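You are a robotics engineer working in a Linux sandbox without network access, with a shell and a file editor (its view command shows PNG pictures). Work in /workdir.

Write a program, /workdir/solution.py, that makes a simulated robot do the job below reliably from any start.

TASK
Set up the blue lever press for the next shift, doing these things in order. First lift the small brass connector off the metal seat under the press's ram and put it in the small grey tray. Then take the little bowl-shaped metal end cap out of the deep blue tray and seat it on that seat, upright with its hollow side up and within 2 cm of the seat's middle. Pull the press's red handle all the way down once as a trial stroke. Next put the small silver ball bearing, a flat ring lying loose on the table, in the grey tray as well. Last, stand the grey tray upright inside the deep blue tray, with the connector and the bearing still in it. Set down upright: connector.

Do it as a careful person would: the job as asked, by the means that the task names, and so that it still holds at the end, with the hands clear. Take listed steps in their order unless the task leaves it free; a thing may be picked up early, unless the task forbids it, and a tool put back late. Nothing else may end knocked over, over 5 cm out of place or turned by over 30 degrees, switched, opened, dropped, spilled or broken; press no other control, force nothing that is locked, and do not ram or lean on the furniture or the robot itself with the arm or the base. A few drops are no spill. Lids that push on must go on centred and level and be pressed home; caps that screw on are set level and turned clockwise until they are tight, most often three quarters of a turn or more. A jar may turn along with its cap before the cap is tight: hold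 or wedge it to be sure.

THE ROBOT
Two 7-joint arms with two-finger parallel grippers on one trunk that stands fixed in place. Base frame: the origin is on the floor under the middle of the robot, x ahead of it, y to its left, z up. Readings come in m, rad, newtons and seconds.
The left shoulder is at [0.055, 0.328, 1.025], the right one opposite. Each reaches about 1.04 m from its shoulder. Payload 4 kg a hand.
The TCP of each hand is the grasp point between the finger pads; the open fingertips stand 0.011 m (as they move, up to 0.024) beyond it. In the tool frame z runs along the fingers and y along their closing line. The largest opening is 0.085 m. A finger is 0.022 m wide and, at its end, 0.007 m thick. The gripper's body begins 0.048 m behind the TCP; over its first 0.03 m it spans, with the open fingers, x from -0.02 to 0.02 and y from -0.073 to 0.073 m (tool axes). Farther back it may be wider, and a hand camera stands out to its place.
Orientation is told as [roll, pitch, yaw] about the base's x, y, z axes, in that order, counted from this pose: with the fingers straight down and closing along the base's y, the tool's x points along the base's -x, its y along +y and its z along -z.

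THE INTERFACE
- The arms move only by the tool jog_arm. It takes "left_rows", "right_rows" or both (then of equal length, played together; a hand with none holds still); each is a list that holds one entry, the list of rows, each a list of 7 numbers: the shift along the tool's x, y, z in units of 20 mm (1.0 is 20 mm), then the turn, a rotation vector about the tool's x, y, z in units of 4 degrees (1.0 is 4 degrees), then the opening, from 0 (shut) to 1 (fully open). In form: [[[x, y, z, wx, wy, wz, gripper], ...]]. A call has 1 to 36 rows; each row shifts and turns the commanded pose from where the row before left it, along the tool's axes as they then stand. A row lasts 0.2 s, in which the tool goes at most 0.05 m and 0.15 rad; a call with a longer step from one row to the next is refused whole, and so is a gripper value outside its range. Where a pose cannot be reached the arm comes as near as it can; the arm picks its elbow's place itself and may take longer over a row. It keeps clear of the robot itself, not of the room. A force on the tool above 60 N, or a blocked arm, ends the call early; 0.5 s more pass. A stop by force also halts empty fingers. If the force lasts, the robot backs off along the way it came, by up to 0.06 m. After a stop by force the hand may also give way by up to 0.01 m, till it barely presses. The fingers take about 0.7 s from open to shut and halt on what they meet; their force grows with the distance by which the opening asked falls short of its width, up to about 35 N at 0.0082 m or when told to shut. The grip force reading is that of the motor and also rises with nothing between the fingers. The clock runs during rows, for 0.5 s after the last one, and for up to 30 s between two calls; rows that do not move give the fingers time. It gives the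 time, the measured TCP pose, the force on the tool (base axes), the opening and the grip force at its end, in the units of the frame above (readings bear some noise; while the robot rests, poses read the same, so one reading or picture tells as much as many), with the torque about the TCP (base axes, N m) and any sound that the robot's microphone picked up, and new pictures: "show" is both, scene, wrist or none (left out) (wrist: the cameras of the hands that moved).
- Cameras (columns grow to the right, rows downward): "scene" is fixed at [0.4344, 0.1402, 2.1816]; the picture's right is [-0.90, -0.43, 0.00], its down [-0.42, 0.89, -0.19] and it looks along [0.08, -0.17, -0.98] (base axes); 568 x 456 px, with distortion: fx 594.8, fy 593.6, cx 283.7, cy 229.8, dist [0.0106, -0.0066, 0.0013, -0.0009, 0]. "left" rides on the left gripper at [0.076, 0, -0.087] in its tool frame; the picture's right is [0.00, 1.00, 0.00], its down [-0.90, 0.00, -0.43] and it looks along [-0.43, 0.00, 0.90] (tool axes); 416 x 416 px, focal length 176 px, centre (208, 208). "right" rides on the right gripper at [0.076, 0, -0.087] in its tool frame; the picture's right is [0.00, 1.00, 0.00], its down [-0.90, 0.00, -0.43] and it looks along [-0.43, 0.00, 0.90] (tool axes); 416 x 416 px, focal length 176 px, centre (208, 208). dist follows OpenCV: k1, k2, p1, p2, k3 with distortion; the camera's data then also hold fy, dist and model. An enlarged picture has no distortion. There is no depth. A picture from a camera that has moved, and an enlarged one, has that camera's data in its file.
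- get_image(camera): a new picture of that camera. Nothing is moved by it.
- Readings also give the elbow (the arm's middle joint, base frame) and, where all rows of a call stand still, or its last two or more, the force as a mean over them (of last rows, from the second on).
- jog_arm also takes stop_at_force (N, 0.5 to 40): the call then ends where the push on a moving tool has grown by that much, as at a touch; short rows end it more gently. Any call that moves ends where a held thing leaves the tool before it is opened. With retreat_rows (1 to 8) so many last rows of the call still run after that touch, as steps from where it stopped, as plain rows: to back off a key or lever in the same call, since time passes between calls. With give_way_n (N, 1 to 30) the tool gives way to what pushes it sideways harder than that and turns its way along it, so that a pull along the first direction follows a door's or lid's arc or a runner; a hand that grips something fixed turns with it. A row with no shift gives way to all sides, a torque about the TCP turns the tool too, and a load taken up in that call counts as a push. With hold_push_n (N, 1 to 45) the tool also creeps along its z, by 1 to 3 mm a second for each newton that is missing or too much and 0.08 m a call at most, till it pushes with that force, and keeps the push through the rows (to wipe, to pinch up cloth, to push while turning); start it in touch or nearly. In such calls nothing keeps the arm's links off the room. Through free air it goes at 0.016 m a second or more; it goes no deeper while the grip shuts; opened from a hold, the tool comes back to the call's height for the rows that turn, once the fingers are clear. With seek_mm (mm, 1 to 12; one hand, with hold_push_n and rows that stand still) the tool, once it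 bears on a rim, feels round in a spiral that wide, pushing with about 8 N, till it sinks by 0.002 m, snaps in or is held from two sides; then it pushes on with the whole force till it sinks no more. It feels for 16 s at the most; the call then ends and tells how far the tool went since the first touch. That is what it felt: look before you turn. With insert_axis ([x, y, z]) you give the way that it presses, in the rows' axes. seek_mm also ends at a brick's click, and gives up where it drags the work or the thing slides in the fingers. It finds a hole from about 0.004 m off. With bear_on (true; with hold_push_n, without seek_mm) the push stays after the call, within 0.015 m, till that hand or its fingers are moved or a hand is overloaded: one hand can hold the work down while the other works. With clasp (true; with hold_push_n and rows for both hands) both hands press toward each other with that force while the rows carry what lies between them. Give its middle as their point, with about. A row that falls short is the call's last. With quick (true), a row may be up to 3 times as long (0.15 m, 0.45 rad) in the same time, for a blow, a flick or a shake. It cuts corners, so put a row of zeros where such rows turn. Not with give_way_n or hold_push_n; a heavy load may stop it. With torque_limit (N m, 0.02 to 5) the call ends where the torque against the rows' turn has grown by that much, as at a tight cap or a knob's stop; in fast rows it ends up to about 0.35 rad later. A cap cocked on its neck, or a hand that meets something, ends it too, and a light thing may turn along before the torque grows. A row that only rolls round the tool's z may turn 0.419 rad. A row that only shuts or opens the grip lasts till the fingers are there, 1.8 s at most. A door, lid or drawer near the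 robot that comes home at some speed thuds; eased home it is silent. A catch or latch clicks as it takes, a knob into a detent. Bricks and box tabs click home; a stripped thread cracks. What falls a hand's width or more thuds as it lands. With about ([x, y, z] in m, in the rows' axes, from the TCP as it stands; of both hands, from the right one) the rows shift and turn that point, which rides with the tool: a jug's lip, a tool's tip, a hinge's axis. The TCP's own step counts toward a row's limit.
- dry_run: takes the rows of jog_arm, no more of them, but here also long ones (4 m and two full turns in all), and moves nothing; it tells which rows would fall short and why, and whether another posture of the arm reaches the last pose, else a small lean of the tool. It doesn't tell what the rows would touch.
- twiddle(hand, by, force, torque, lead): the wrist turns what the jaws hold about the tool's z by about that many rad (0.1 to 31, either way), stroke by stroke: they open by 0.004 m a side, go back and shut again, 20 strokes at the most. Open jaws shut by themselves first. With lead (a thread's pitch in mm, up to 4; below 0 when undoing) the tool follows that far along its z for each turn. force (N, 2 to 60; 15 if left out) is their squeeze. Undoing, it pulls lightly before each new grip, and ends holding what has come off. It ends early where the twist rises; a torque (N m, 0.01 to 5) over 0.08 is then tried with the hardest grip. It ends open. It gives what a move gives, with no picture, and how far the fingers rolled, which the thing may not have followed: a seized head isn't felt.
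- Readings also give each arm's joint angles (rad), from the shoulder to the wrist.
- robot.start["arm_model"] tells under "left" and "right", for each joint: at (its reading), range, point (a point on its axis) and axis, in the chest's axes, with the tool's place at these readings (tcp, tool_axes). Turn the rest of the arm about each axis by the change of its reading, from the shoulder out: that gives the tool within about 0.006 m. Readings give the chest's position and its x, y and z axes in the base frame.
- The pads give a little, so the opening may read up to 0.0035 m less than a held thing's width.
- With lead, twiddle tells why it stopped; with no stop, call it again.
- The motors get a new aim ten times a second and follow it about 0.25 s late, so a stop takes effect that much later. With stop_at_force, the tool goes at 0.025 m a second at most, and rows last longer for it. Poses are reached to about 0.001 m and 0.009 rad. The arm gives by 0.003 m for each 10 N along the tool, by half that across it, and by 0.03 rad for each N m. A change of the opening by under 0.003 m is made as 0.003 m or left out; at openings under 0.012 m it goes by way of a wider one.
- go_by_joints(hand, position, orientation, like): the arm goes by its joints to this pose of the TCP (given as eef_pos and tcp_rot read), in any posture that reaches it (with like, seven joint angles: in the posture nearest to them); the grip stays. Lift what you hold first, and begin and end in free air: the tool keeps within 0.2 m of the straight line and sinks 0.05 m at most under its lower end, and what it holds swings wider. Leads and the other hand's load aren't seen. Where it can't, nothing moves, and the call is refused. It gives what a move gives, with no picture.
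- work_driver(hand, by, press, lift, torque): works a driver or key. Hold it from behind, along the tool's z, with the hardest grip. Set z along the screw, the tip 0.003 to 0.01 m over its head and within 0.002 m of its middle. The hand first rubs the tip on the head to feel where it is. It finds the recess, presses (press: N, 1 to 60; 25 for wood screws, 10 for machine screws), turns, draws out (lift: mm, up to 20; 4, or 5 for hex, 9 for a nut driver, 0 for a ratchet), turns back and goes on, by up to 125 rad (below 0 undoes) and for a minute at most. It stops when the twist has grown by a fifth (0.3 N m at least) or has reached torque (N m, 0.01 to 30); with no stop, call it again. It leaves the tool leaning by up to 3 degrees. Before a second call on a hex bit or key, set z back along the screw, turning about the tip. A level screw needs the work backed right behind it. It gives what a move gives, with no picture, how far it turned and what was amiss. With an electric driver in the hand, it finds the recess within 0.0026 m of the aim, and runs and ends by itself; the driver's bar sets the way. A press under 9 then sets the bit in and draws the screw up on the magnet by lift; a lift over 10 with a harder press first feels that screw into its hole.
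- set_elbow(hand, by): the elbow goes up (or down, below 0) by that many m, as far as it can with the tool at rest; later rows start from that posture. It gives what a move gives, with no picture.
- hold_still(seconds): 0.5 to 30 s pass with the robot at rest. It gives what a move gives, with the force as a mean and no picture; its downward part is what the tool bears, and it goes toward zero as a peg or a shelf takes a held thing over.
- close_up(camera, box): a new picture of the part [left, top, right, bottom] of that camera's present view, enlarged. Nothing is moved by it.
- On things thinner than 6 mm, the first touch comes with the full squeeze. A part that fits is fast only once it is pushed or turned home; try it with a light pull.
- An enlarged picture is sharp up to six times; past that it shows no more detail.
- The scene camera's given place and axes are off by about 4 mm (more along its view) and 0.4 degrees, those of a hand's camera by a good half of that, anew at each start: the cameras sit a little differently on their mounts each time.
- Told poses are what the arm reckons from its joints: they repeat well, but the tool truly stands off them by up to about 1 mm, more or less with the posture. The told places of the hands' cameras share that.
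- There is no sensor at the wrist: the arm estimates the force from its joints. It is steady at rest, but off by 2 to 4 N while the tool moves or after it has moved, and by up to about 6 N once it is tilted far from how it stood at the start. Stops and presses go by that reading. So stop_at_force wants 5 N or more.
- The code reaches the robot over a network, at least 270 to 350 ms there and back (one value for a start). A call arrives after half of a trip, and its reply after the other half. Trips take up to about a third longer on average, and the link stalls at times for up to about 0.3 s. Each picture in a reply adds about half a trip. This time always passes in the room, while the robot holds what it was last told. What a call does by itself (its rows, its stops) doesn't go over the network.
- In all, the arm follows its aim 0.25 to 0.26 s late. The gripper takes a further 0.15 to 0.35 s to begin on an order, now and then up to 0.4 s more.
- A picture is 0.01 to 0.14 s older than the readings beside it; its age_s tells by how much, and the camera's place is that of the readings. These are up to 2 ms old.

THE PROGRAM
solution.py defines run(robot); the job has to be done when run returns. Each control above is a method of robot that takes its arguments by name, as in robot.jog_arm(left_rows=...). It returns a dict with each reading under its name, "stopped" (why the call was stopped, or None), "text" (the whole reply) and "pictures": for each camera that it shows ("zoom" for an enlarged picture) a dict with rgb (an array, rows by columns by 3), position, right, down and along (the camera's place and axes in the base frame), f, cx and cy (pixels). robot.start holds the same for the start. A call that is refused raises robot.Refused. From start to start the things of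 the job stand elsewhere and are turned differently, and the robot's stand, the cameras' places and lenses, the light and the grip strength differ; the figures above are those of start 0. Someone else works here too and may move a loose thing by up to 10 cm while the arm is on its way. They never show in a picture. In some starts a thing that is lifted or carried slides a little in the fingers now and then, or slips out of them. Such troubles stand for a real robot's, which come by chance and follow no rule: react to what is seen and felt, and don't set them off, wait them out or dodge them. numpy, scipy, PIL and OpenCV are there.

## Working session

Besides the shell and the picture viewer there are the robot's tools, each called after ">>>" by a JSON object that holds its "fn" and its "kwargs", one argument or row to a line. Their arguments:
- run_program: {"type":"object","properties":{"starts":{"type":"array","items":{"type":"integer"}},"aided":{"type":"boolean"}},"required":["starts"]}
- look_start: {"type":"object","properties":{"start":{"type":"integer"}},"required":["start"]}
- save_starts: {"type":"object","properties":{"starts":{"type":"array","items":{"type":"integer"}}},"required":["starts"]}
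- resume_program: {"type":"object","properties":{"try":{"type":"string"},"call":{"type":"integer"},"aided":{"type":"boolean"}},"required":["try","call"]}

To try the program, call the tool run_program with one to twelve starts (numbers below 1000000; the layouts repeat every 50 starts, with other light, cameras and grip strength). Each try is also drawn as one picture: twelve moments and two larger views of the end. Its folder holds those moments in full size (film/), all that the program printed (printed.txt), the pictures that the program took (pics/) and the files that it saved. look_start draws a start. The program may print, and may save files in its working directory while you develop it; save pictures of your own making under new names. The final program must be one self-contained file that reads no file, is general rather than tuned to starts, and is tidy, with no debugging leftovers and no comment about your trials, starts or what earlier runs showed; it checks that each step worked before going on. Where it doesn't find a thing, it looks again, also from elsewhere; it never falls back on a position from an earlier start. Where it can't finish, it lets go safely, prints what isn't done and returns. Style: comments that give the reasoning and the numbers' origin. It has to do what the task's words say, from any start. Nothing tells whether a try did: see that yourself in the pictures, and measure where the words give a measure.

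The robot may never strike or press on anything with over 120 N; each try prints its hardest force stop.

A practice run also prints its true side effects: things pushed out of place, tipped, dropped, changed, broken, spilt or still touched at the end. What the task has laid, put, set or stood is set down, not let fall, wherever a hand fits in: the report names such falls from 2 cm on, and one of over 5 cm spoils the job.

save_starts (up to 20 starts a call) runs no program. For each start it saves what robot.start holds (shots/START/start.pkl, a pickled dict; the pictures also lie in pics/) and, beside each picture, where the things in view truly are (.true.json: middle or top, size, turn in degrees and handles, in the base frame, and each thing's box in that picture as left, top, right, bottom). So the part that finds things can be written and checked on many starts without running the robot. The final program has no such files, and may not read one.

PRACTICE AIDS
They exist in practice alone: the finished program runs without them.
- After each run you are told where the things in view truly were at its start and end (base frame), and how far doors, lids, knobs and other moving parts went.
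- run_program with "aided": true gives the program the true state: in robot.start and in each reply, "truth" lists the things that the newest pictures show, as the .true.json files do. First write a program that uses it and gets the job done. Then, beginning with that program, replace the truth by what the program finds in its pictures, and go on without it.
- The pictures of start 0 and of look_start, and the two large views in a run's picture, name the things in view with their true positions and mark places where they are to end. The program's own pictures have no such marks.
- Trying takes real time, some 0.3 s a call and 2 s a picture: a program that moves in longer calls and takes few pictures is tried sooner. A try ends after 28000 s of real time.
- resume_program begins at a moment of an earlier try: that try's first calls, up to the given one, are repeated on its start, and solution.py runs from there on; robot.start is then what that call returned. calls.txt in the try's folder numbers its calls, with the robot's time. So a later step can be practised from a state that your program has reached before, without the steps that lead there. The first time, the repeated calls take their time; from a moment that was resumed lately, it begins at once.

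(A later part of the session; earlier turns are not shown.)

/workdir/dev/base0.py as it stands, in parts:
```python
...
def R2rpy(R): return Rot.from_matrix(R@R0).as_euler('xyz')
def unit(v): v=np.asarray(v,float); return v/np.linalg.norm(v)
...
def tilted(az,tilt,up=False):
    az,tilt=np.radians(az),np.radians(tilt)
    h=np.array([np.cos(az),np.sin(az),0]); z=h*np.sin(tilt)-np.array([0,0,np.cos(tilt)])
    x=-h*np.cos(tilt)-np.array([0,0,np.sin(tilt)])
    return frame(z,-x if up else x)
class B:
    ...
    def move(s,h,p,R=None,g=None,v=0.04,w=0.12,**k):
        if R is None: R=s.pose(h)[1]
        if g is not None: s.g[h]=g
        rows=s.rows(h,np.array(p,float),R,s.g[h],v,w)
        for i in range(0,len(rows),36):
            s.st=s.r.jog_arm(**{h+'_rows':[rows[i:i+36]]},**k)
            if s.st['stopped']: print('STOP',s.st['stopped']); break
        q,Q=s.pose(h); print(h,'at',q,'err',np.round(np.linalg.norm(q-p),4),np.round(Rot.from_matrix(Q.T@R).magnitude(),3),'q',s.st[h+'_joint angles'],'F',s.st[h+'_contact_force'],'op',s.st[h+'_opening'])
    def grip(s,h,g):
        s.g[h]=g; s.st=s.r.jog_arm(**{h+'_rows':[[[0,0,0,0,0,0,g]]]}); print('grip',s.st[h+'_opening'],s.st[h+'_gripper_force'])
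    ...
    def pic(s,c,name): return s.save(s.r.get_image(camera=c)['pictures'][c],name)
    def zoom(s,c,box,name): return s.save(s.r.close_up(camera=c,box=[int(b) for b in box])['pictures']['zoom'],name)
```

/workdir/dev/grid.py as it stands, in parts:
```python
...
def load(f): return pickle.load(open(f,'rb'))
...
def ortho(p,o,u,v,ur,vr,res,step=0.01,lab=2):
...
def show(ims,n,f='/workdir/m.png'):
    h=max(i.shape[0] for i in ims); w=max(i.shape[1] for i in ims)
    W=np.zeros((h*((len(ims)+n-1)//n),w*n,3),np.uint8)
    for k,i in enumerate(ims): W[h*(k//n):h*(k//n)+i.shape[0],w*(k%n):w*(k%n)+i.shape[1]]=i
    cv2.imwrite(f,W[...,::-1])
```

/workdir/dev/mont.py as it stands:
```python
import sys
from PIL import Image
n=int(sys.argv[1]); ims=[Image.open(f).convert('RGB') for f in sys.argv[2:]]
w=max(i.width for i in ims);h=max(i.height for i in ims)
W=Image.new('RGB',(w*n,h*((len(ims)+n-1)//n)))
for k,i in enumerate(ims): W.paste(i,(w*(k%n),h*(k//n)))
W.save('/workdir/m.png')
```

View /workdir/m.png

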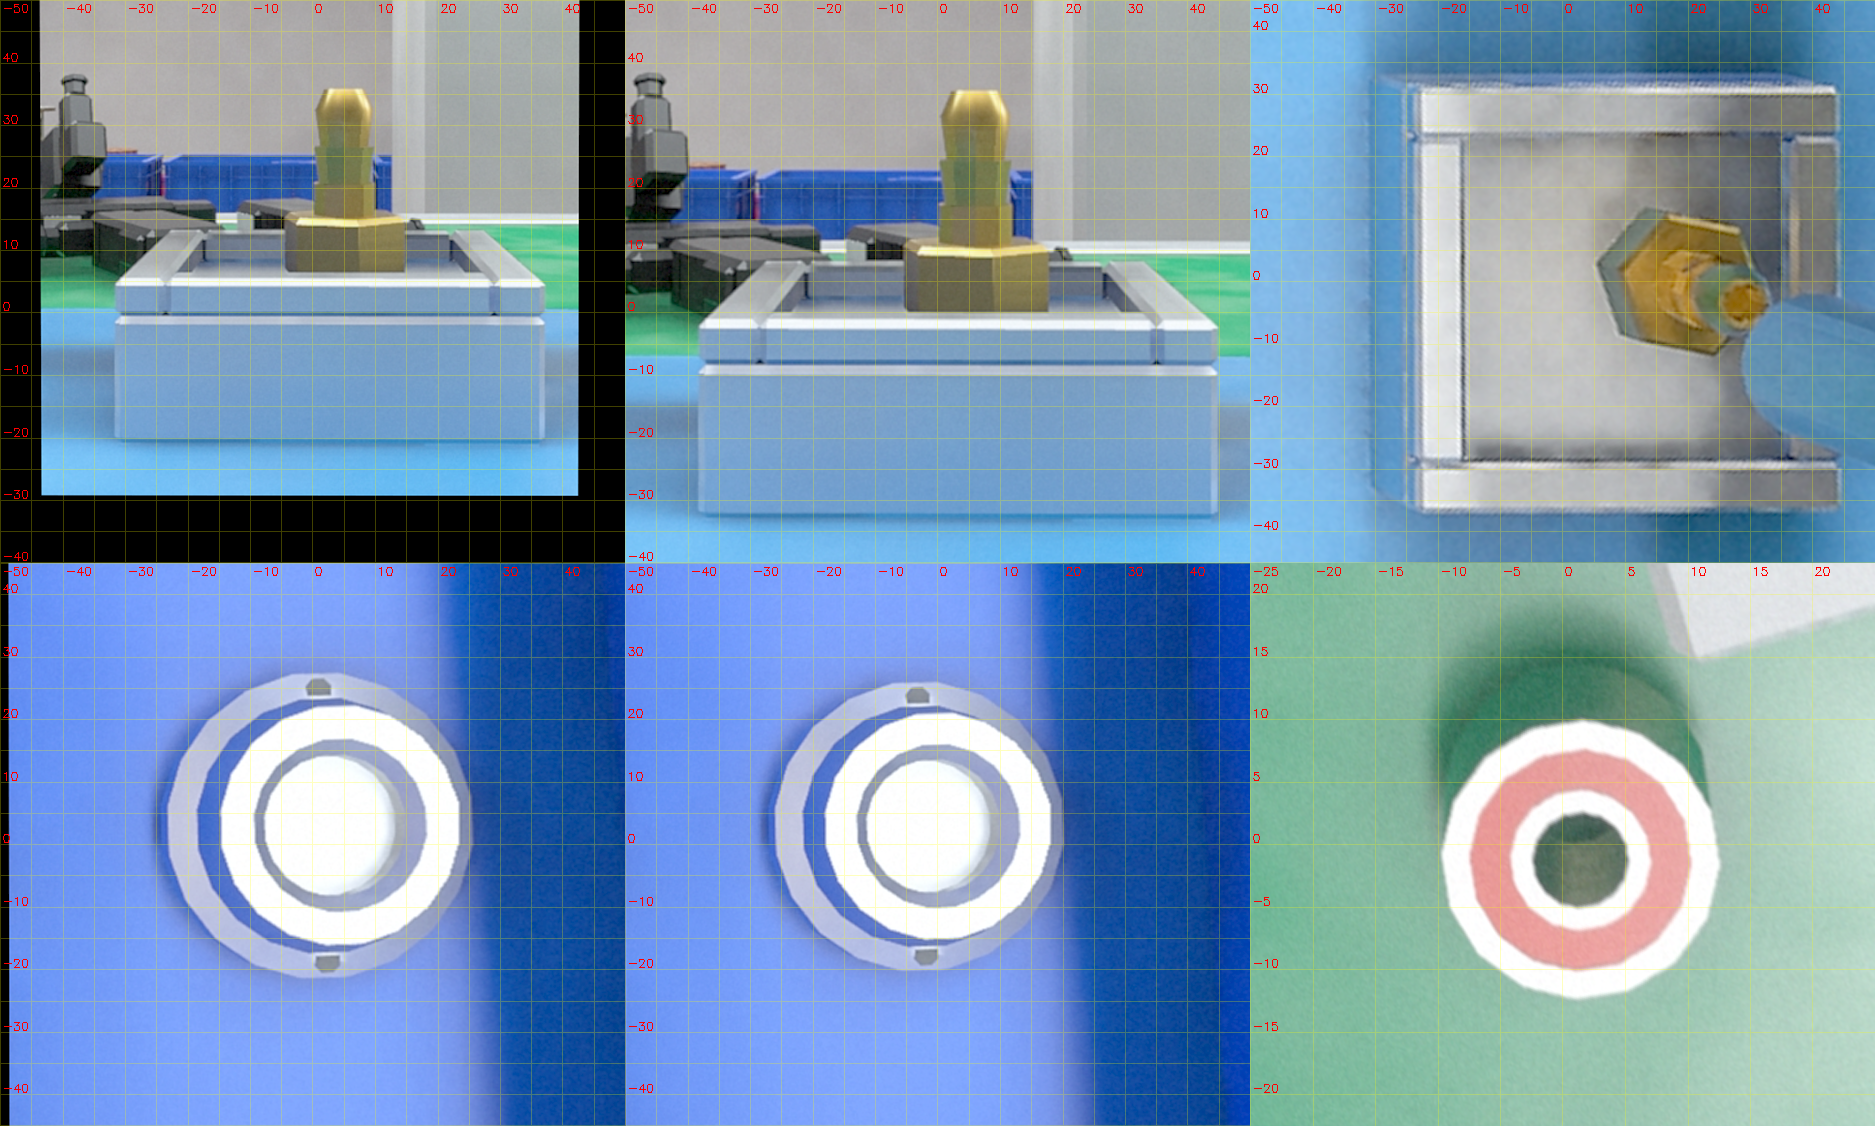

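```bash
cd /workdir/dev; python3 -c "
from grid import *
ims=[]
N=np.array([0.88,-0.02,0.81]);X,Y,Z=np.eye(3)
p=load('../runs/003_start0/r_press1.pkl'); 
p=load('../runs/003_start0/r_press1z.pkl'); ims.append(ortho(p,N+0.0*X,Y,Z,(-0.2,0.2),(-0.08,0.42),0.0007,0.01,5))
p=load('../runs/003_start0/r_press2.pkl'); ims.append(ortho(p,[0.93,-0.06,1.16],Y,unit([-0.12,0,0.25]),(-0.2,0.2),(-0.1,0.4),0.0007,0.01,5))
p=load('../runs/004_start0/d1.pkl'); ims.append(ortho(p,N,X,Z,(-0.2,0.2),(-0.08,0.42),0.0007,0.01,5))
p=load('../runs/003_start0/s_press.pkl'); ims.append(ortho(p,N-0.02*Z,X,Y,(-0.2,0.2),(-0.25,0.25),0.0007,0.01,5))
ims.append(ortho(p,N+0.3*Z,X,Y,(-0.2,0.2),(-0.25,0.25),0.0007,0.01,5))
p=load('../runs/004_start0/b3.pkl'); ims.append(ortho(p,N-0.09*X,Y,Z,(-0.2,0.2),(-0.08,0.42),0.0007,0.01,5))
show(ims,3)"
```

```text
(no output)
```

View /workdir/m.png

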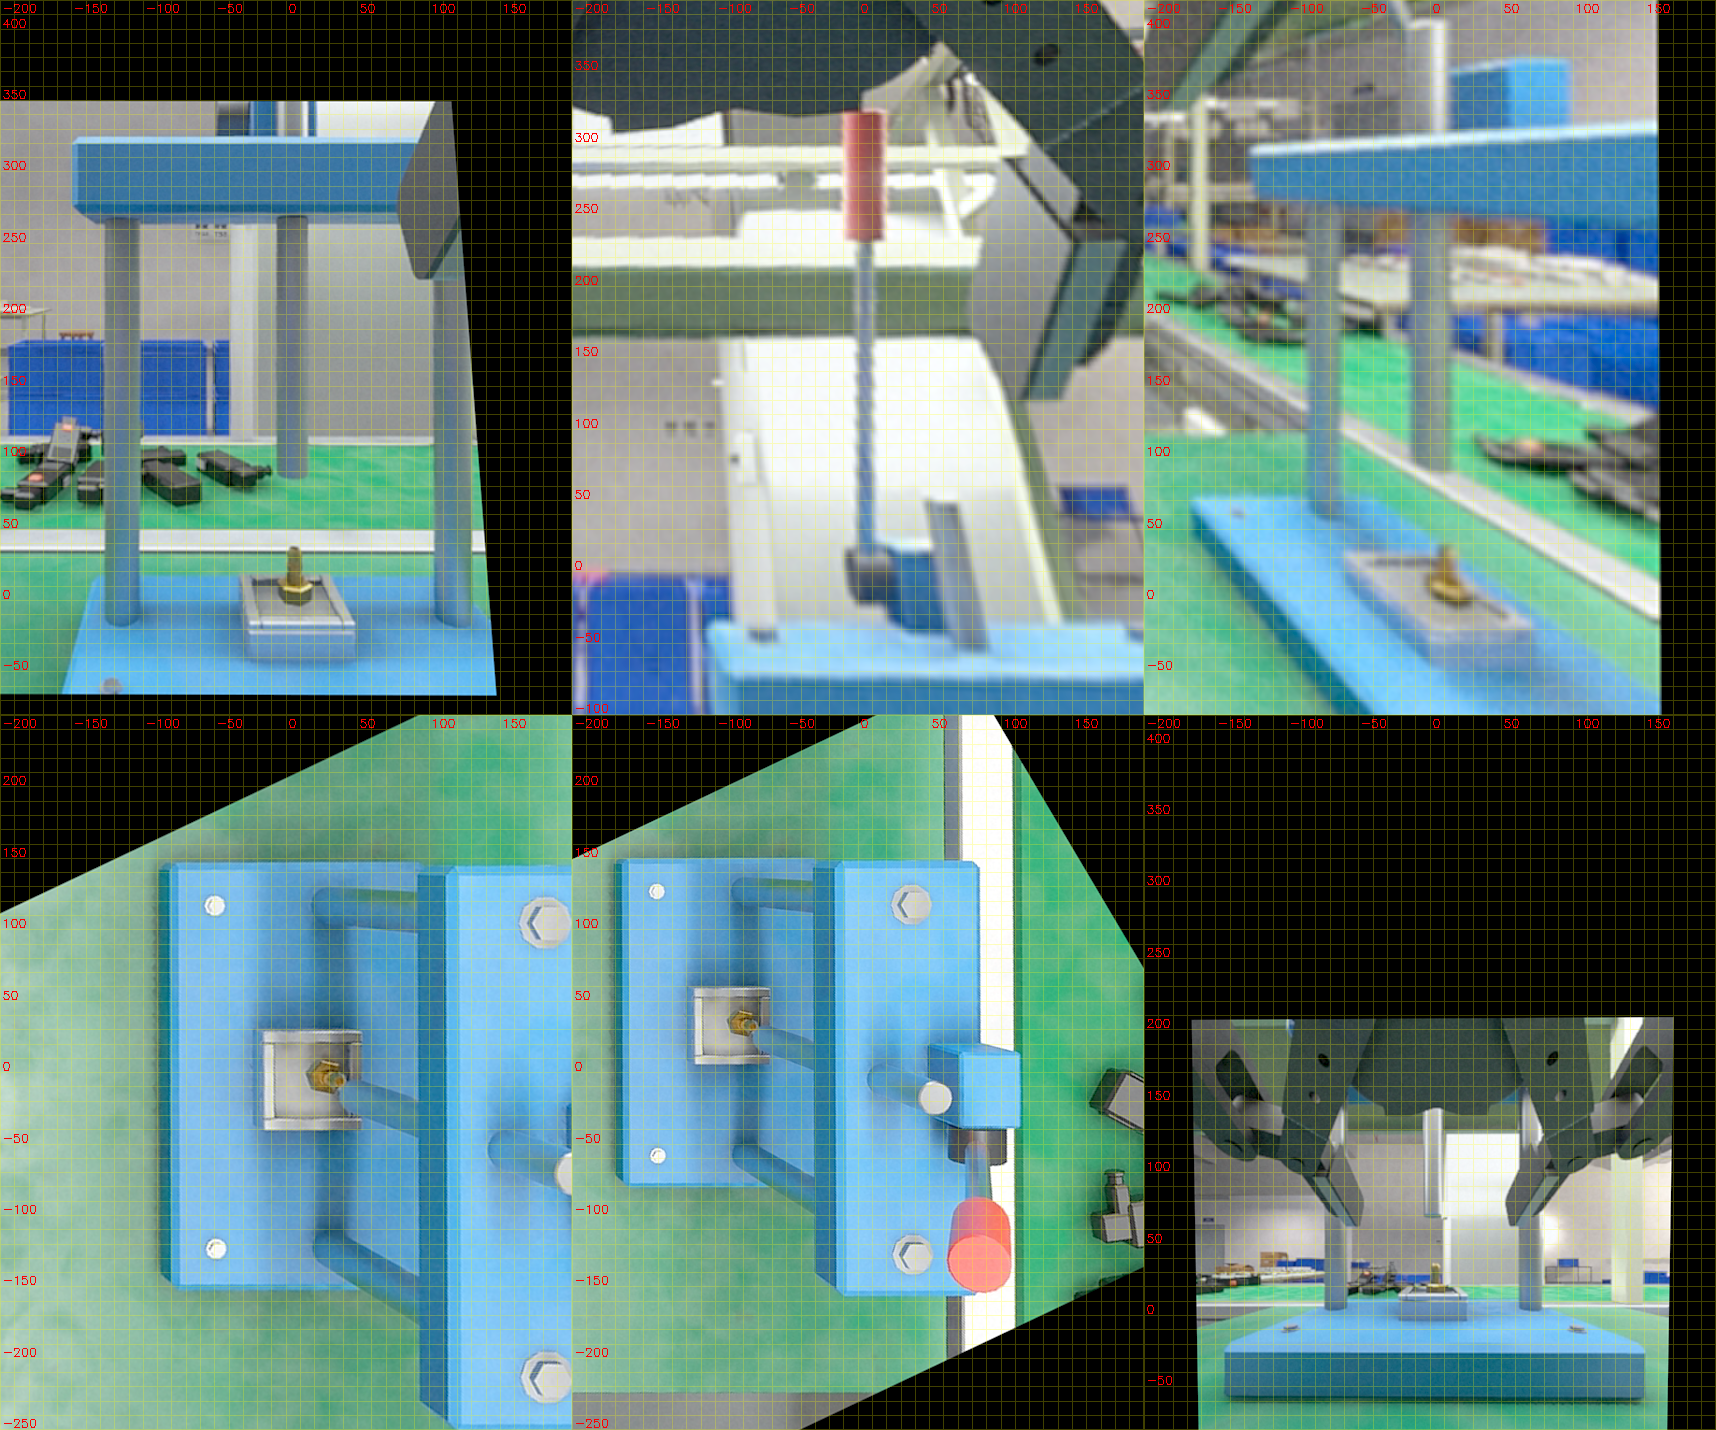

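```bash
cd /workdir; cat dev/base0.py > solution.py; cat >> solution.py <<'E'
def proj(p,X):
    d=np.asarray(X)-p['position']; z=d@p['along']; return np.array([p['cx']+p['f']*(d@p['right'])/z,p['cy']+p['f']*(d@p['down'])/z]),z
def zat(b,c,p,X,size,name):
    uv,z=proj(p,X); h=max(35,p['f']*size/z/2); uv=np.clip(uv,h,416-h)
    return b.zoom(c,[uv[0]-h,uv[1]-h,uv[0]+h,uv[1]+h],name)
def run(robot):
    b=B(robot)
    r=robot.dry_run(left_rows=[[[-10,0,10,0,0,0,1],[-15,0,0,0,0,0,1],[0,0,0,0,0,-10,1]]]); print(r)
    r=robot.dry_run(left_rows=[[[-10,0,10,0,0,0,1]]]); print(r)
    G=np.array([0.617,0.227,0]); u=np.array([np.cos(np.radians(17)),np.sin(np.radians(17)),0]); Z=np.array([0,0,1.])
    b.move('left',G-0.075*u+0.95*Z,tilted(107,0),g=0.5)
    print(b.st['text'])
    b.move('left',G-0.075*u+0.805*Z,v=0.02)
    b.st=robot.hold_still(seconds=1); print(b.st['left_contact_force'],b.st['left_ft_torque'])
    b.grip('left',0); b.pic('left','a0')
    b.move('left',G-0.075*u+0.9*Z,v=0.01)
    b.st=robot.hold_still(seconds=1); print(b.st['text'])
    b.pic('left','a1')
    b.move('right',[0.5,-0.15,1.0],tilted(30,30))
    b.move('right',[0.58,0.0,0.95],tilted(90,60))
    p=b.pic('right','a2'); zat(b,'right',p,G+0.87*Z,0.25,'a3');zat(b,'right',p,G-0.075*u+0.87*Z,0.08,'a4')
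    b.move('left',G-0.075*u+0.81*Z,v=0.01)
    b.move('left',G-0.075*u+0.79*Z,v=0.004,stop_at_force=6)
    print(b.st['text'])
    b.grip('left',0.4)
    b.move('left',G-0.075*u+1.0*Z)
    b.move('right',[0.5,-0.2,1.1],tilted(30,30))
    r=robot.go_by_joints(hand='right',position=[0.5,-0.2,1.1],orientation=list(R2rpy(tilted(0,50,True)))); print(r['text']); b.st=r
    r=robot.set_elbow(hand='right',by=0.2); print(r['text'])
    b.st=r
    b.move('right',[0.78,-0.02,0.92],tilted(0,55,True))
    p=b.pic('right','b1'); zat(b,'right',p,[0.88,-0.02,0.82],0.12,'b2')
E
```

```text
(no output)
```

>>> {"fn": "run_program", "kwargs": {
  "starts": [0],
  "aided": true
}}

```text
start 0: the program ran to its end; ended at 42 s after 26 calls; force stops 0; side effects: none; picture: runs/005_start0/film.png
truly, at the start (base frame, m): hose connector middle [0.888, -0.017, 0.828], turned 18.0 degrees; ball bearing tray inside top [0.617, 0.227, 0.757], turned 17.0 degrees; end cap middle [0.513, -0.244, 0.765], turned 92.0 degrees; lever press nest top [0.88, -0.02, 0.81], turned -90.0 degrees; lever press handle middle [0.857, -0.06, 1.313], turned to -0.0 degrees (shut 0.0, open 80.0); ball bearing middle [0.55, 0.1, 0.753], turned 9.0 degrees; ball bearing tray middle [0.617, 0.227, 0.772], turned 17.0 degrees; end cap tray inside top [0.485, -0.244, 0.757], turned 94.0 degrees; end cap tray middle [0.485, -0.244, 0.805], turned 94.0 degrees
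truly, at the end (base frame, m): hose connector middle [0.888, -0.017, 0.828], turned 18.0 degrees; ball bearing tray inside top [0.617, 0.227, 0.757], turned 17.0 degrees; end cap middle [0.513, -0.244, 0.765], turned 92.0 degrees; lever press nest top [0.88, -0.02, 0.81], turned -90.0 degrees; lever press handle middle [0.857, -0.06, 1.313], turned to -0.0 degrees (shut 0.0, open 80.0); ball bearing middle [0.55, 0.1, 0.753], turned 9.0 degrees; ball bearing tray middle [0.617, 0.227, 0.772], turned 17.0 degrees; end cap tray inside top [0.485, -0.244, 0.757], turned 94.0 degrees; lever press ram middle [0.88, -0.02, 1.054], slid to -0.0 (shut 0.0, open 0.08); end cap tray middle [0.485, -0.244, 0.805], turned 94.0 degrees
truly, parts that move: lever press handle turns from 0 (shut) to 80 (open) degrees: -0 at the start, -0 to -0 on the way, -0 at the end; lever press ram slides from 0 (shut) to 80 (open) mm: -0 at the start, -0 to -0 on the way, -0 at the end
int 6, 7 at its end (1 is at the shoulder); short by 0.005 m and 0.0 rad)
right_eef_pos: [0.5802, 0.0007, 0.9504]
right_tcp_rot: [0.009, -1.047, 1.559]
right_contact_force: [-0.1, -0.4, 3.0]
right_ft_torque: [-0.55, 0.02, -0.02]
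right_opening: 0.0851
right_gripper_force: 0.0
right_joint angles: [-2.686, -0.876, -2.475, 1.539, -1.545, 1.557, -0.846]
right_elbow: [0.345, -0.1721, 1.291]
left joints allow a turn about the tool's z of: [6.283, 0.0]
chest position: [0.0001, 0.0001, 1.025]
chest axes: [[1.0, 0.0, 0.0], [0.0, 1.0, 0.0], [0.0, 0.0, 1.0]]
grip 0.034 0.0
left at [0.5003 0.2425 0.9156] err 0.1027 0.0 q [-2.307, -1.415, -1.054, 1.702, -1.351, 2.054, -3.061] F [-1.1, -1.2, 0.0] op 0.034
right at [ 0.499  -0.2007  1.0998] err 0.0012 0.009 q [-1.688, -0.307, -1.459, 1.792, -0.749, 1.051, -2.171] F [-0.4, 2.0, 1.9] op 0.0851
t: 35.4
left_eef_pos: [0.5002, 0.2426, 0.9155]
left_tcp_rot: [-0.025, -0.002, 0.876]
left_contact_force: [-1.8, -2.7, 0.6]
left_ft_torque: [0.34, -0.28, 0.0]
left_opening: 0.034
left_gripper_force: 0.1
left_joint angles: [-2.307, -1.415, -1.054, 1.702, -1.351, 2.054, -3.061]
left_elbow: [0.3339, 0.016, 1.084]
right_eef_pos: [0.4997, -0.2006, 1.0995]
right_tcp_rot: [-0.003, 0.876, 3.136]
right_contact_force: [-0.1, 3.3, 0.8]
right_ft_torque: [-0.64, 0.09, -0.32]
right_opening: 0.0851
right_gripper_force: 0.0
right_joint angles: [-0.668, -0.166, -1.051, 2.121, 0.593, 0.347, -0.925]
right_elbow: [-0.0039, -0.2901, 1.4391]
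chest position: [0.0001, 0.0001, 1.025]
chest axes: [[1.0, 0.0, 0.0], [0.0, 1.0, 0.0], [0.0, 0.0, 1.0]]
t: 36.6
left_eef_pos: [0.5002, 0.2426, 0.9155]
left_tcp_rot: [-0.025, -0.002, 0.876]
left_contact_force: [-1.7, -2.7, 0.6]
left_ft_torque: [0.33, -0.27, 0.0]
left_opening: 0.034
left_gripper_force: 0.0
left_joint angles: [-2.307, -1.415, -1.054, 1.702, -1.351, 2.054, -3.061]
left_elbow: [0.3339, 0.016, 1.084]
right_eef_pos: [0.4998, -0.2005, 1.0996]
right_tcp_rot: [-0.003, 0.874, 3.135]
right_contact_force: [-0.1, 3.2, 0.8]
right_ft_torque: [-0.63, 0.09, -0.29]
right_opening: 0.0851
right_gripper_force: 0.0
right_joint angles: [-0.668, -0.164, -1.051, 2.119, 0.592, 0.347, -0.925]
right_elbow: [-0.0038, -0.2908, 1.439]
right hand out of reach, approached as far as the arm can: row 1
chest position: [0.0001, 0.0001, 1.025]
chest axes: [[1.0, 0.0, 0.0], [0.0, 1.0, 0.0], [0.0, 0.0, 1.0]]
right at [ 0.7793 -0.0192  0.9189] err 0.0015 0.005 q [-2.255, -0.946, -2.487, 1.396, 0.333, 0.093, -1.012] F [1.4, 2.6, 1.2] op 0.0851
```

```bash
cd /workdir/runs/005_start0; python3 - <<'E'
import re
t=open('printed.txt').read()
t=re.sub(r"'truth': \[.*","",t)
print('\n'.join(l[:900] for l in t.split('\n') if not l.startswith(('right_','chest')))[:6000])
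E
python3 ../../dev/mont.py 4 a?.png b?.png
```

```text
{'stopped': None, 'text': 'left hand would fall short: row 2, 3 (row 2: joint 1 at its end (1 is at the shoulder); short by 0.118 m and 0.0 rad; no clear posture reaches the last pose from here; it does with the tool turned by [-0.052, -0.524, 0.0] rad about the base axes)', 'left hand would fall short': 'row 2, 3 (row 2: joint 1 at its end (1 is at the shoulder); short by 0.118 m and 0.0 rad; no clear posture reaches the last pose from here; it does with the tool turned by [-0.052, -0.524, 0.0] rad about the base axes)', 
{'stopped': None, 'text': 'every row is in reach', 'every row is in reach': '', 
left at [0.4574 0.2718 1.0403] err 0.1426 0.954 q [-2.281, -1.103, -1.018, 1.587, -1.033, 2.049, -3.061] F [0.0, -1.4, 0.3] op 0.0432
t: 3.0
left_eef_pos: [0.4574, 0.2718, 1.0403]
left_tcp_rot: [-0.003, -0.003, 0.914]
left_contact_force: [0.0, -1.4, 0.3]
left_ft_torque: [0.18, 0.11, -0.13]
left_opening: 0.0432
left_gripper_force: 0.0
left_joint angles: [-2.281, -1.103, -1.018, 1.587, -1.033, 2.049, -3.061]
left_elbow: [0.3, 0.0379, 1.2089]
left hand out of reach, approached as far as the arm can: row 8 (row 8: joint 6, 7 at its end (1 is at the shoulder); short by 0.003 m and 0.017 rad)
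left joints allow a turn about the tool's z of: [6.283, 0.0]
left at [0.479  0.2561 0.9767] err 0.191 0.003 q [-2.297, -1.265, -1.031, 1.653, -1.182, 2.053, -3.067] F [-1.9, 0.3, 0.4] op 0.0432
[-1.4, -0.8, 0.8] [0.06, -0.14, 0.02]
grip 0.0 24.9
left at [0.4828 0.2537 0.9699] err 0.1056 0.0 q [-2.295, -1.278, -1.044, 1.651, -1.197, 2.044, -3.07] F [-1.4, 0.3, 1.1] op 0.0
t: 11.9
left_eef_pos: [0.4827, 0.2537, 0.97]
left_tcp_rot: [-0.004, 0.0, 0.904]
left_contact_force: [-1.4, 0.3, 1.0]
left_mean force: [-1.41, 0.25, 1.05]
left_ft_torque: [-0.12, -0.07, 0.07]
left_opening: 0.0
left_gripper_force: 25.7
left_joint angles: [-2.295, -1.276, -1.044, 1.653, -1.197, 2.044, -3.07]
left_elbow: [0.322, 0.022, 1.142]
right at [ 0.5002 -0.1506  0.9997] err 0.0007 0.003 q [-1.836, -0.417, -1.752, 1.984, -0.977, 0.81, -2.035] F [0.8, 1.9, 1.6] op 0.0851
right at [0.5805 0.0009 0.9509] err 0.0014 0.004 q [-2.686, -0.876, -2.475, 1.534, -1.541, 1.559, -0.85] F [0.1, -0.7, 3.4] op 0.0851
left at [0.4887 0.2498 0.9517] err 0.159 0.015 q [-2.299, -1.326, -1.04, 1.677, -1.253, 2.049, -3.06] F [-0.4, -2.2, 1.8] op 0.0
left at [0.4989 0.2428 0.9111] err 0.1351 0.019 q [-2.306, -1.424, -1.056, 1.712, -1.354, 2.051, -3.056] F [-0.8, -1.0, 0.6] op 0.0
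t: 24.9
left_eef_pos: [0.4989, 0.2428, 0.9111]
left_tcp_rot: [-0.023, -0.002, 0.876]
left_contact_force: [-0.8, -1.0, 0.6]
left_ft_torque: [0.09, -0.1, 0.01]
left_opening: 0.0
left_gripper_force: 25.9
left_joint angles: [-2.306, -1.424, -1.056, 1.712, -1.354, 2.051, -3.056]
left_elbow: [0.3331, 0.015, 1.0808]
left hand out of reach, approached as far as the arm can: row 6 (row 6: joint 6, 7 at its end (1 is at the shoulder); short by 0.005 m and 0.0 rad)
left joints allow a turn about the tool's z of: [6.283, 0.0]
grip 0.034 0.0
left at [0.5003 0.2425 0.9156] err 0.1027 0.0 q [-2.307, -1.415, -1.054, 1.702, -1.351, 2.054, -3.061] F [-1.1, -1.2, 0.0] op 0.034
right at [ 0.499  -0.2007  1.0998] err 0.0012 0.009 q [-1.688, -0.307, -1.459, 1.792, -0.749, 1.051, -2.171] F [-0.4, 2.0, 1.9] op 0.0851
t: 35.4
left_eef_pos: [0.5002, 0.2426, 0.9155]
left_tcp_rot: [-0.025, -0.002, 0.876]
left_contact_force: [-1.8, -2.7, 0.6]
left_ft_torque: [0.34, -0.28, 0.0]
left_opening: 0.034
left_gripper_force: 0.1
left_joint angles: [-2.307, -1.415, -1.054, 1.702, -1.351, 2.054, -3.061]
left_elbow: [0.3339, 0.016, 1.084]
t: 36.6
left_eef_pos: [0.5002, 0.2426, 0.9155]
left_tcp_rot: [-0.025, -0.002, 0.876]
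left_contact_force: [-1.7, -2.7, 0.6]
left_ft_torque: [0.33, -0.27, 0.0]
left_opening: 0.034
left_gripper_force: 0.0
left_joint angles: [-2.307, -1.415, -1.054, 1.702, -1.351, 2.054, -3.061]
left_elbow: [0.3339, 0.016, 1.084]
right hand out of reach, approached as far as the arm can: row 1
right at [ 0.7793 -0.0192  0.9189] err 0.0015 0.005 q [-2.255, -0.946, -2.487, 1.396, 0.333, 0.093, -1.012] F [1.4, 2.6, 1.2] op 0.0851
```

View /workdir/m.png

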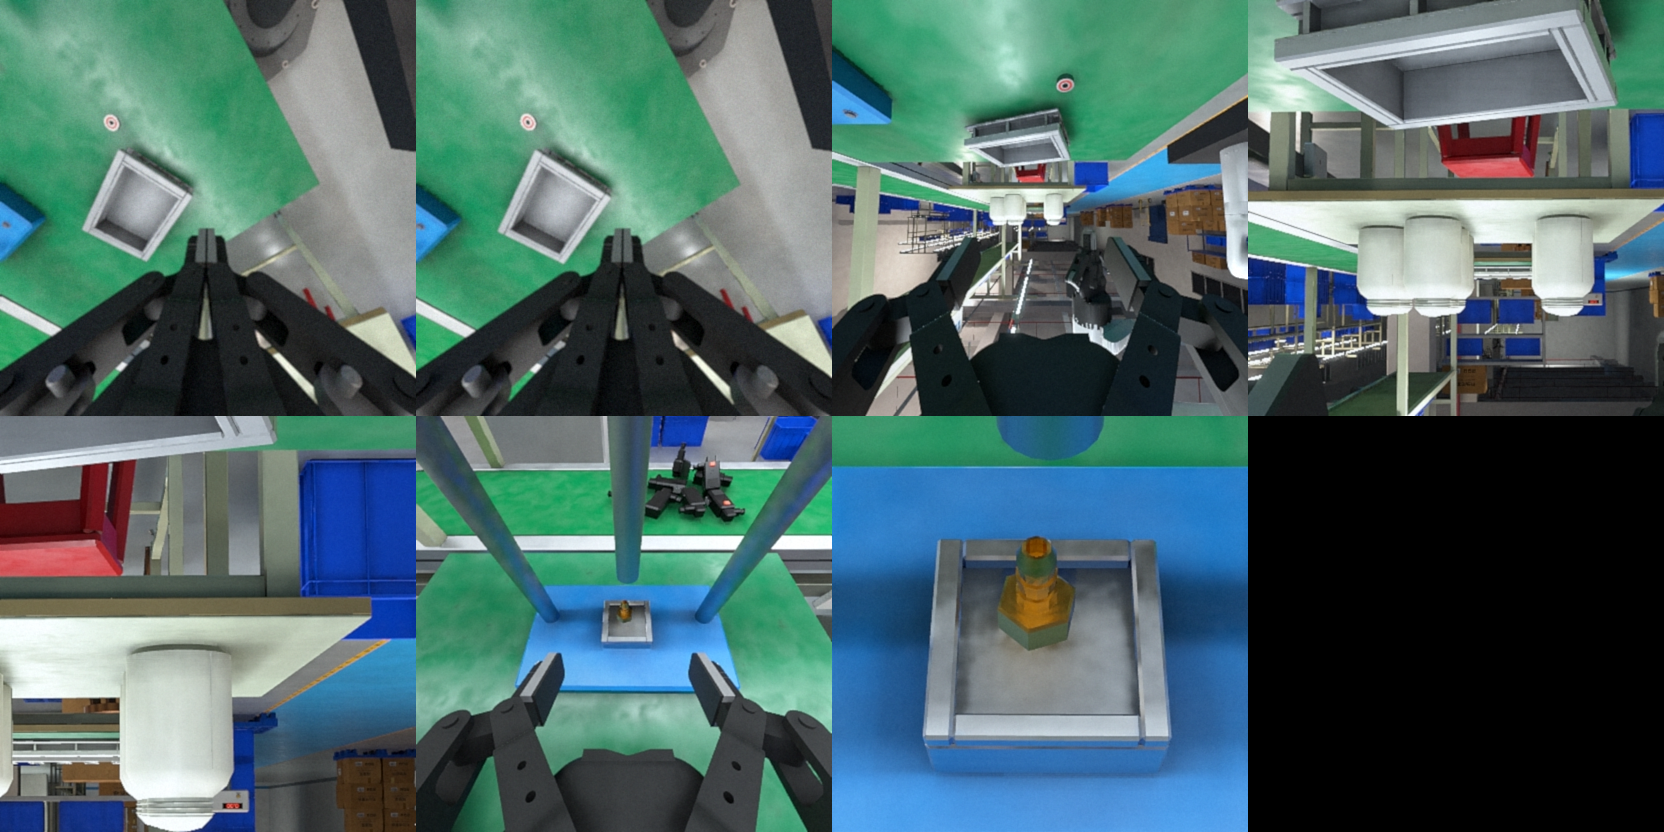

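```bash
cd /workdir/dev; cat > kin0.py <<'E'
from base0 import *
d=pickle.load(open('/workdir/shots/0/start.pkl','rb'))
class K:
    def __init__(s,m,chest):
        s.q0=np.array(m['at']); s.P=np.array(m['point'])+chest; s.A=np.array([unit(a) for a in m['axis']]); s.tcp=np.array(m['tcp'])+chest; s.R=np.array(m['tool_axes']).T; s.rng=np.array(m['range'])
    def fk(s,q):
        R=np.eye(3);t=np.zeros(3);P=[];A=[]
        for i in range(7):
            P.append(R@s.P[i]+t);A.append(R@s.A[i])
            Ri=Rot.from_rotvec(s.A[i]*(q[i]-s.q0[i])).as_matrix()
            t=R@(s.P[i]-Ri@s.P[i])+t;R=R@Ri
        p=R@s.tcp+t;P=np.array(P);A=np.array(A)
        return p,R@s.R,np.vstack([np.cross(A,p-P).T,A.T]),P
    def track(s,q,p1,R1,n=60,W=np.ones(7),k=0,rest=None):
        p0,Ra,_,_=s.fk(q); rv=Rot.from_matrix(R1@Ra.T).as_rotvec(); q=q.copy()
        for i in range(1,n+1):
            p=p0+(p1-p0)*i/n;R=Rot.from_rotvec(rv*i/n).as_matrix()@Ra
            for it in range(3):
                pc,Rc,J,_=s.fk(q); e=np.r_[p-pc,Rot.from_matrix(R@Rc.T).as_rotvec()]
                Jw=J*W; Ji=W[:,None]*Jw.T@np.linalg.inv(Jw@Jw.T+1e-6*np.eye(6))
                q=q+Ji@e
                if k and it==0: q=q+(np.eye(7)-Ji@J)@(k*(rest-q))
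        return q
kk={h:K(d['arm_model'][h],np.array(d['chest position'])) for h in('left','right')}
if __name__=='__main__':
  seqs=[('right',[[-1.511, -1.168, -1.155, 2.042, -1.578, 0.918, -2.443],[-1.555, -0.712, -0.864, 1.831, -1.365, 1.124, -2.159],[-1.918, -0.888, -1.353, 1.152, -0.981, 1.991, -3.005]]),
  ('right',[[-2.276, -0.813, -1.826, 1.611, -0.801, 1.36, -2.585],[-2.264, -0.733, -1.765, 1.478, -0.719, 1.508, -2.655],[-1.916, -1.019, -1.868, 1.621, -1.415, 0.469, -2.621],[-2.054, -1.236, -1.962, 1.395, -1.578, 0.346, -2.642],[-1.899, -1.466, -1.724, 1.564, -2.239, 0.405, -2.278],[-1.759, -0.927, -1.513, 1.534, -1.08, 0.956, -2.904]]),
  ('left',[[-2.548, -0.979, -2.072, 1.288, -0.845, 1.342, -2.686],[-2.548, -0.637, -1.922, 1.11, -0.604, 1.744, -2.707]]),
  ('right',[[-1.836, -0.417, -1.752, 1.984, -0.977, 0.81, -2.035],[-2.686, -0.876, -2.475, 1.534, -1.541, 1.559, -0.85],[-1.688, -0.307, -1.459, 1.792, -0.749, 1.051, -2.171]])]
  for h,Q in seqs:
    k=kk[h];q=k.q0
    for q1 in Q:
        q1=np.array(q1);p,R,_,P=k.fk(q1);qq=k.track(q,p,R)
        print(h,p,q1,qq-q1);q=q1
  for h in kk:
    k=kk[h]; print(k.fk(np.zeros(7))[3],k.fk(np.zeros(7))[0],k.fk(np.zeros(7))[2][3:].T,k.fk(np.zeros(7))[1])
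E
python3 kin0.py
```

```text
right [ 0.5503 -0.0995  1.0503] [-1.511 -1.168 -1.155  2.042 -1.578  0.918 -2.443] [ 0.0863  0.2986 -0.2647 -0.0018  0.1597 -0.4138 -0.029 ]
right [ 0.5503 -0.1994  1.2502] [-1.555 -0.712 -0.864  1.831 -1.365  1.124 -2.159] [ 0.0001  0.0001 -0.     -0.      0.0001 -0.0001 -0.    ]
right [ 0.4502 -0.0509  1.1002] [-1.918 -0.888 -1.353  1.152 -0.981  1.991 -3.005] [-0.0014 -0.0061  0.0109  0.0001 -0.0084  0.007   0.0048]
right [ 0.5127 -0.2433  0.9295] [-2.276 -0.813 -1.826  1.611 -0.801  1.36  -2.585] [ 0.001  -0.0023  0.0038 -0.     -0.0028  0.0024  0.0022]
right [ 0.5136 -0.2437  1.0011] [-2.264 -0.733 -1.765  1.478 -0.719  1.508 -2.655] [-0.0003  0.001  -0.0017  0.      0.0012 -0.0009 -0.001 ]
right [ 0.6998 -0.0489  0.9491] [-1.916 -1.019 -1.868  1.621 -1.415  0.469 -2.621] [ 0.0011 -0.0027  0.0042 -0.     -0.0035  0.0038  0.001 ]
right [ 0.7808 -0.0205  0.881 ] [-2.054 -1.236 -1.962  1.395 -1.578  0.346 -2.642] [-0.002   0.0041 -0.0075  0.0001  0.0048 -0.006   0.0008]
right [ 0.7603 -0.0204  0.8802] [-1.899 -1.466 -1.724  1.564 -2.239  0.405 -2.278] [-0.0025  0.0123 -0.0172  0.0001 -0.0134 -0.0128  0.0283]
right [ 0.6204 -0.0497  1.0517] [-1.759 -0.927 -1.513  1.534 -1.08   0.956 -2.904] [ 0.      0.024  -0.033  -0.      0.036  -0.0285 -0.0183]
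left [0.6204 0.2493 0.8694] [-2.548 -0.979 -2.072  1.288 -0.845  1.342 -2.686] [-0.003   0.0042 -0.0099  0.0001  0.008  -0.0051 -0.0042]
left [0.5487 0.3001 1.1013] [-2.548 -0.637 -1.922  1.11  -0.604  1.744 -2.707] [ 0.0009 -0.0013  0.0035 -0.     -0.0022  0.0011  0.0015]
right [ 0.5009 -0.151   1.0003] [-1.836 -0.417 -1.752  1.984 -0.977  0.81  -2.035] [-0.0007  0.0012 -0.0019  0.      0.0015 -0.0014 -0.0012]
right [0.5806 0.001  0.9511] [-2.686 -0.876 -2.475  1.534 -1.541  1.559 -0.85 ] [ 0.0021 -0.0012  0.0042 -0.0001 -0.0022  0.0027 -0.0001]
right [ 0.4993 -0.2006  1.1005] [-1.688 -0.307 -1.459  1.792 -0.749  1.051 -2.171] [ 0.0067  0.0953 -0.1031 -0.0002  0.1299 -0.0838 -0.1141]
[[0.0601 0.3301 0.8966]
 [0.0601 0.3354 1.025 ]
 [0.06   0.3418 1.2354]
 [0.06   0.3355 1.4457]
 [0.06   0.3291 1.6542]
 [0.06   0.3289 1.7601]
 [0.06   0.3288 1.9275]] [0.0601 0.3288 2.0696] [[ 0.      0.     -1.    ]
 [-0.      1.      0.    ]
 [-0.0001  0.      1.    ]
 [ 0.      1.     -0.0001]
 [-0.      0.0001  1.    ]
 [ 0.      1.     -0.    ]
 [-0.      0.      1.    ]] [[-1.  0. -0.]
 [-0. -1.  0.]
 [-0.  0.  1.]]
[[ 0.0601 -0.3299  0.8966]
 [ 0.0601 -0.3353  1.025 ]
 [ 0.0601 -0.3416  1.2355]
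 [ 0.06   -0.3353  1.4458]
 [ 0.0601 -0.3289  1.6543]
 [ 0.0601 -0.3287  1.7602]
 [ 0.0601 -0.3286  1.9276]] [ 0.0601 -0.3287  2.0697] [[ 0.      0.      1.    ]
 [ 0.      1.      0.    ]
 [-0.0001 -0.     -1.    ]
 [ 0.      1.      0.    ]
 [-0.0001  0.0001 -1.    ]
 [-0.      1.      0.0001]
 [ 0.      0.0001 -1.    ]] [[-1.     -0.0001 -0.    ]
 [ 0.0001 -1.     -0.0001]
 [-0.     -0.0001  1.    ]]
```

```bash
cd /workdir/dev; python3 -c "
from grid import *
ims=[]
N=np.array([0.88,-0.02,0.81]);X,Y,Z=np.eye(3)
p=load('../runs/005_start0/b1.pkl'); ims.append(ortho(p,N-0.02*Z,X,Y,(-0.13,0.15),(-0.18,0.18),0.0005,0.01,2))
p=load('../runs/003_start0/s_press.pkl'); 
ims.append(ortho(p,N+0.32*Z,X,Y,(-0.13,0.15),(-0.18,0.18),0.0005,0.01,2))
def rot(a): a=np.radians(a); return np.array([np.cos(a),np.sin(a),0]),np.array([-np.sin(a),np.cos(a),0])
p=load('../runs/003_start0/s_grey.pkl'); u,v=rot(17)
ims.append(ortho(p,[0.617,0.227,0.795],v,u,(-0.084,0.084),(-0.108,0.108),0.0003,0.01,2))
p=load('../runs/004_start0/a1.pkl'); u,v=rot(94)
ims.append(ortho(p,[0.485,-0.244,0.86],v,u,(-0.14,0.14),(-0.18,0.18),0.0005,0.01,2))
p=load('../runs/005_start0/a3.pkl'); u,v=rot(17)
ims.append(ortho(p,np.array([0.617,0.227,0.75])-0.065*v,u,Z,(-0.11,0.11),(-0.03,0.1),0.0004,0.01,2))
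p=load('../runs/003_start0/l_grip1z.pkl'); u,v=rot(94)
ims.append(ortho(p,np.array([0.485,-0.244,0.75])+0.13*u,v,Z,(-0.14,0.14),(-0.03,0.2),0.0005,0.01,2))
show(ims,3)"
```

```text
(no output)
```

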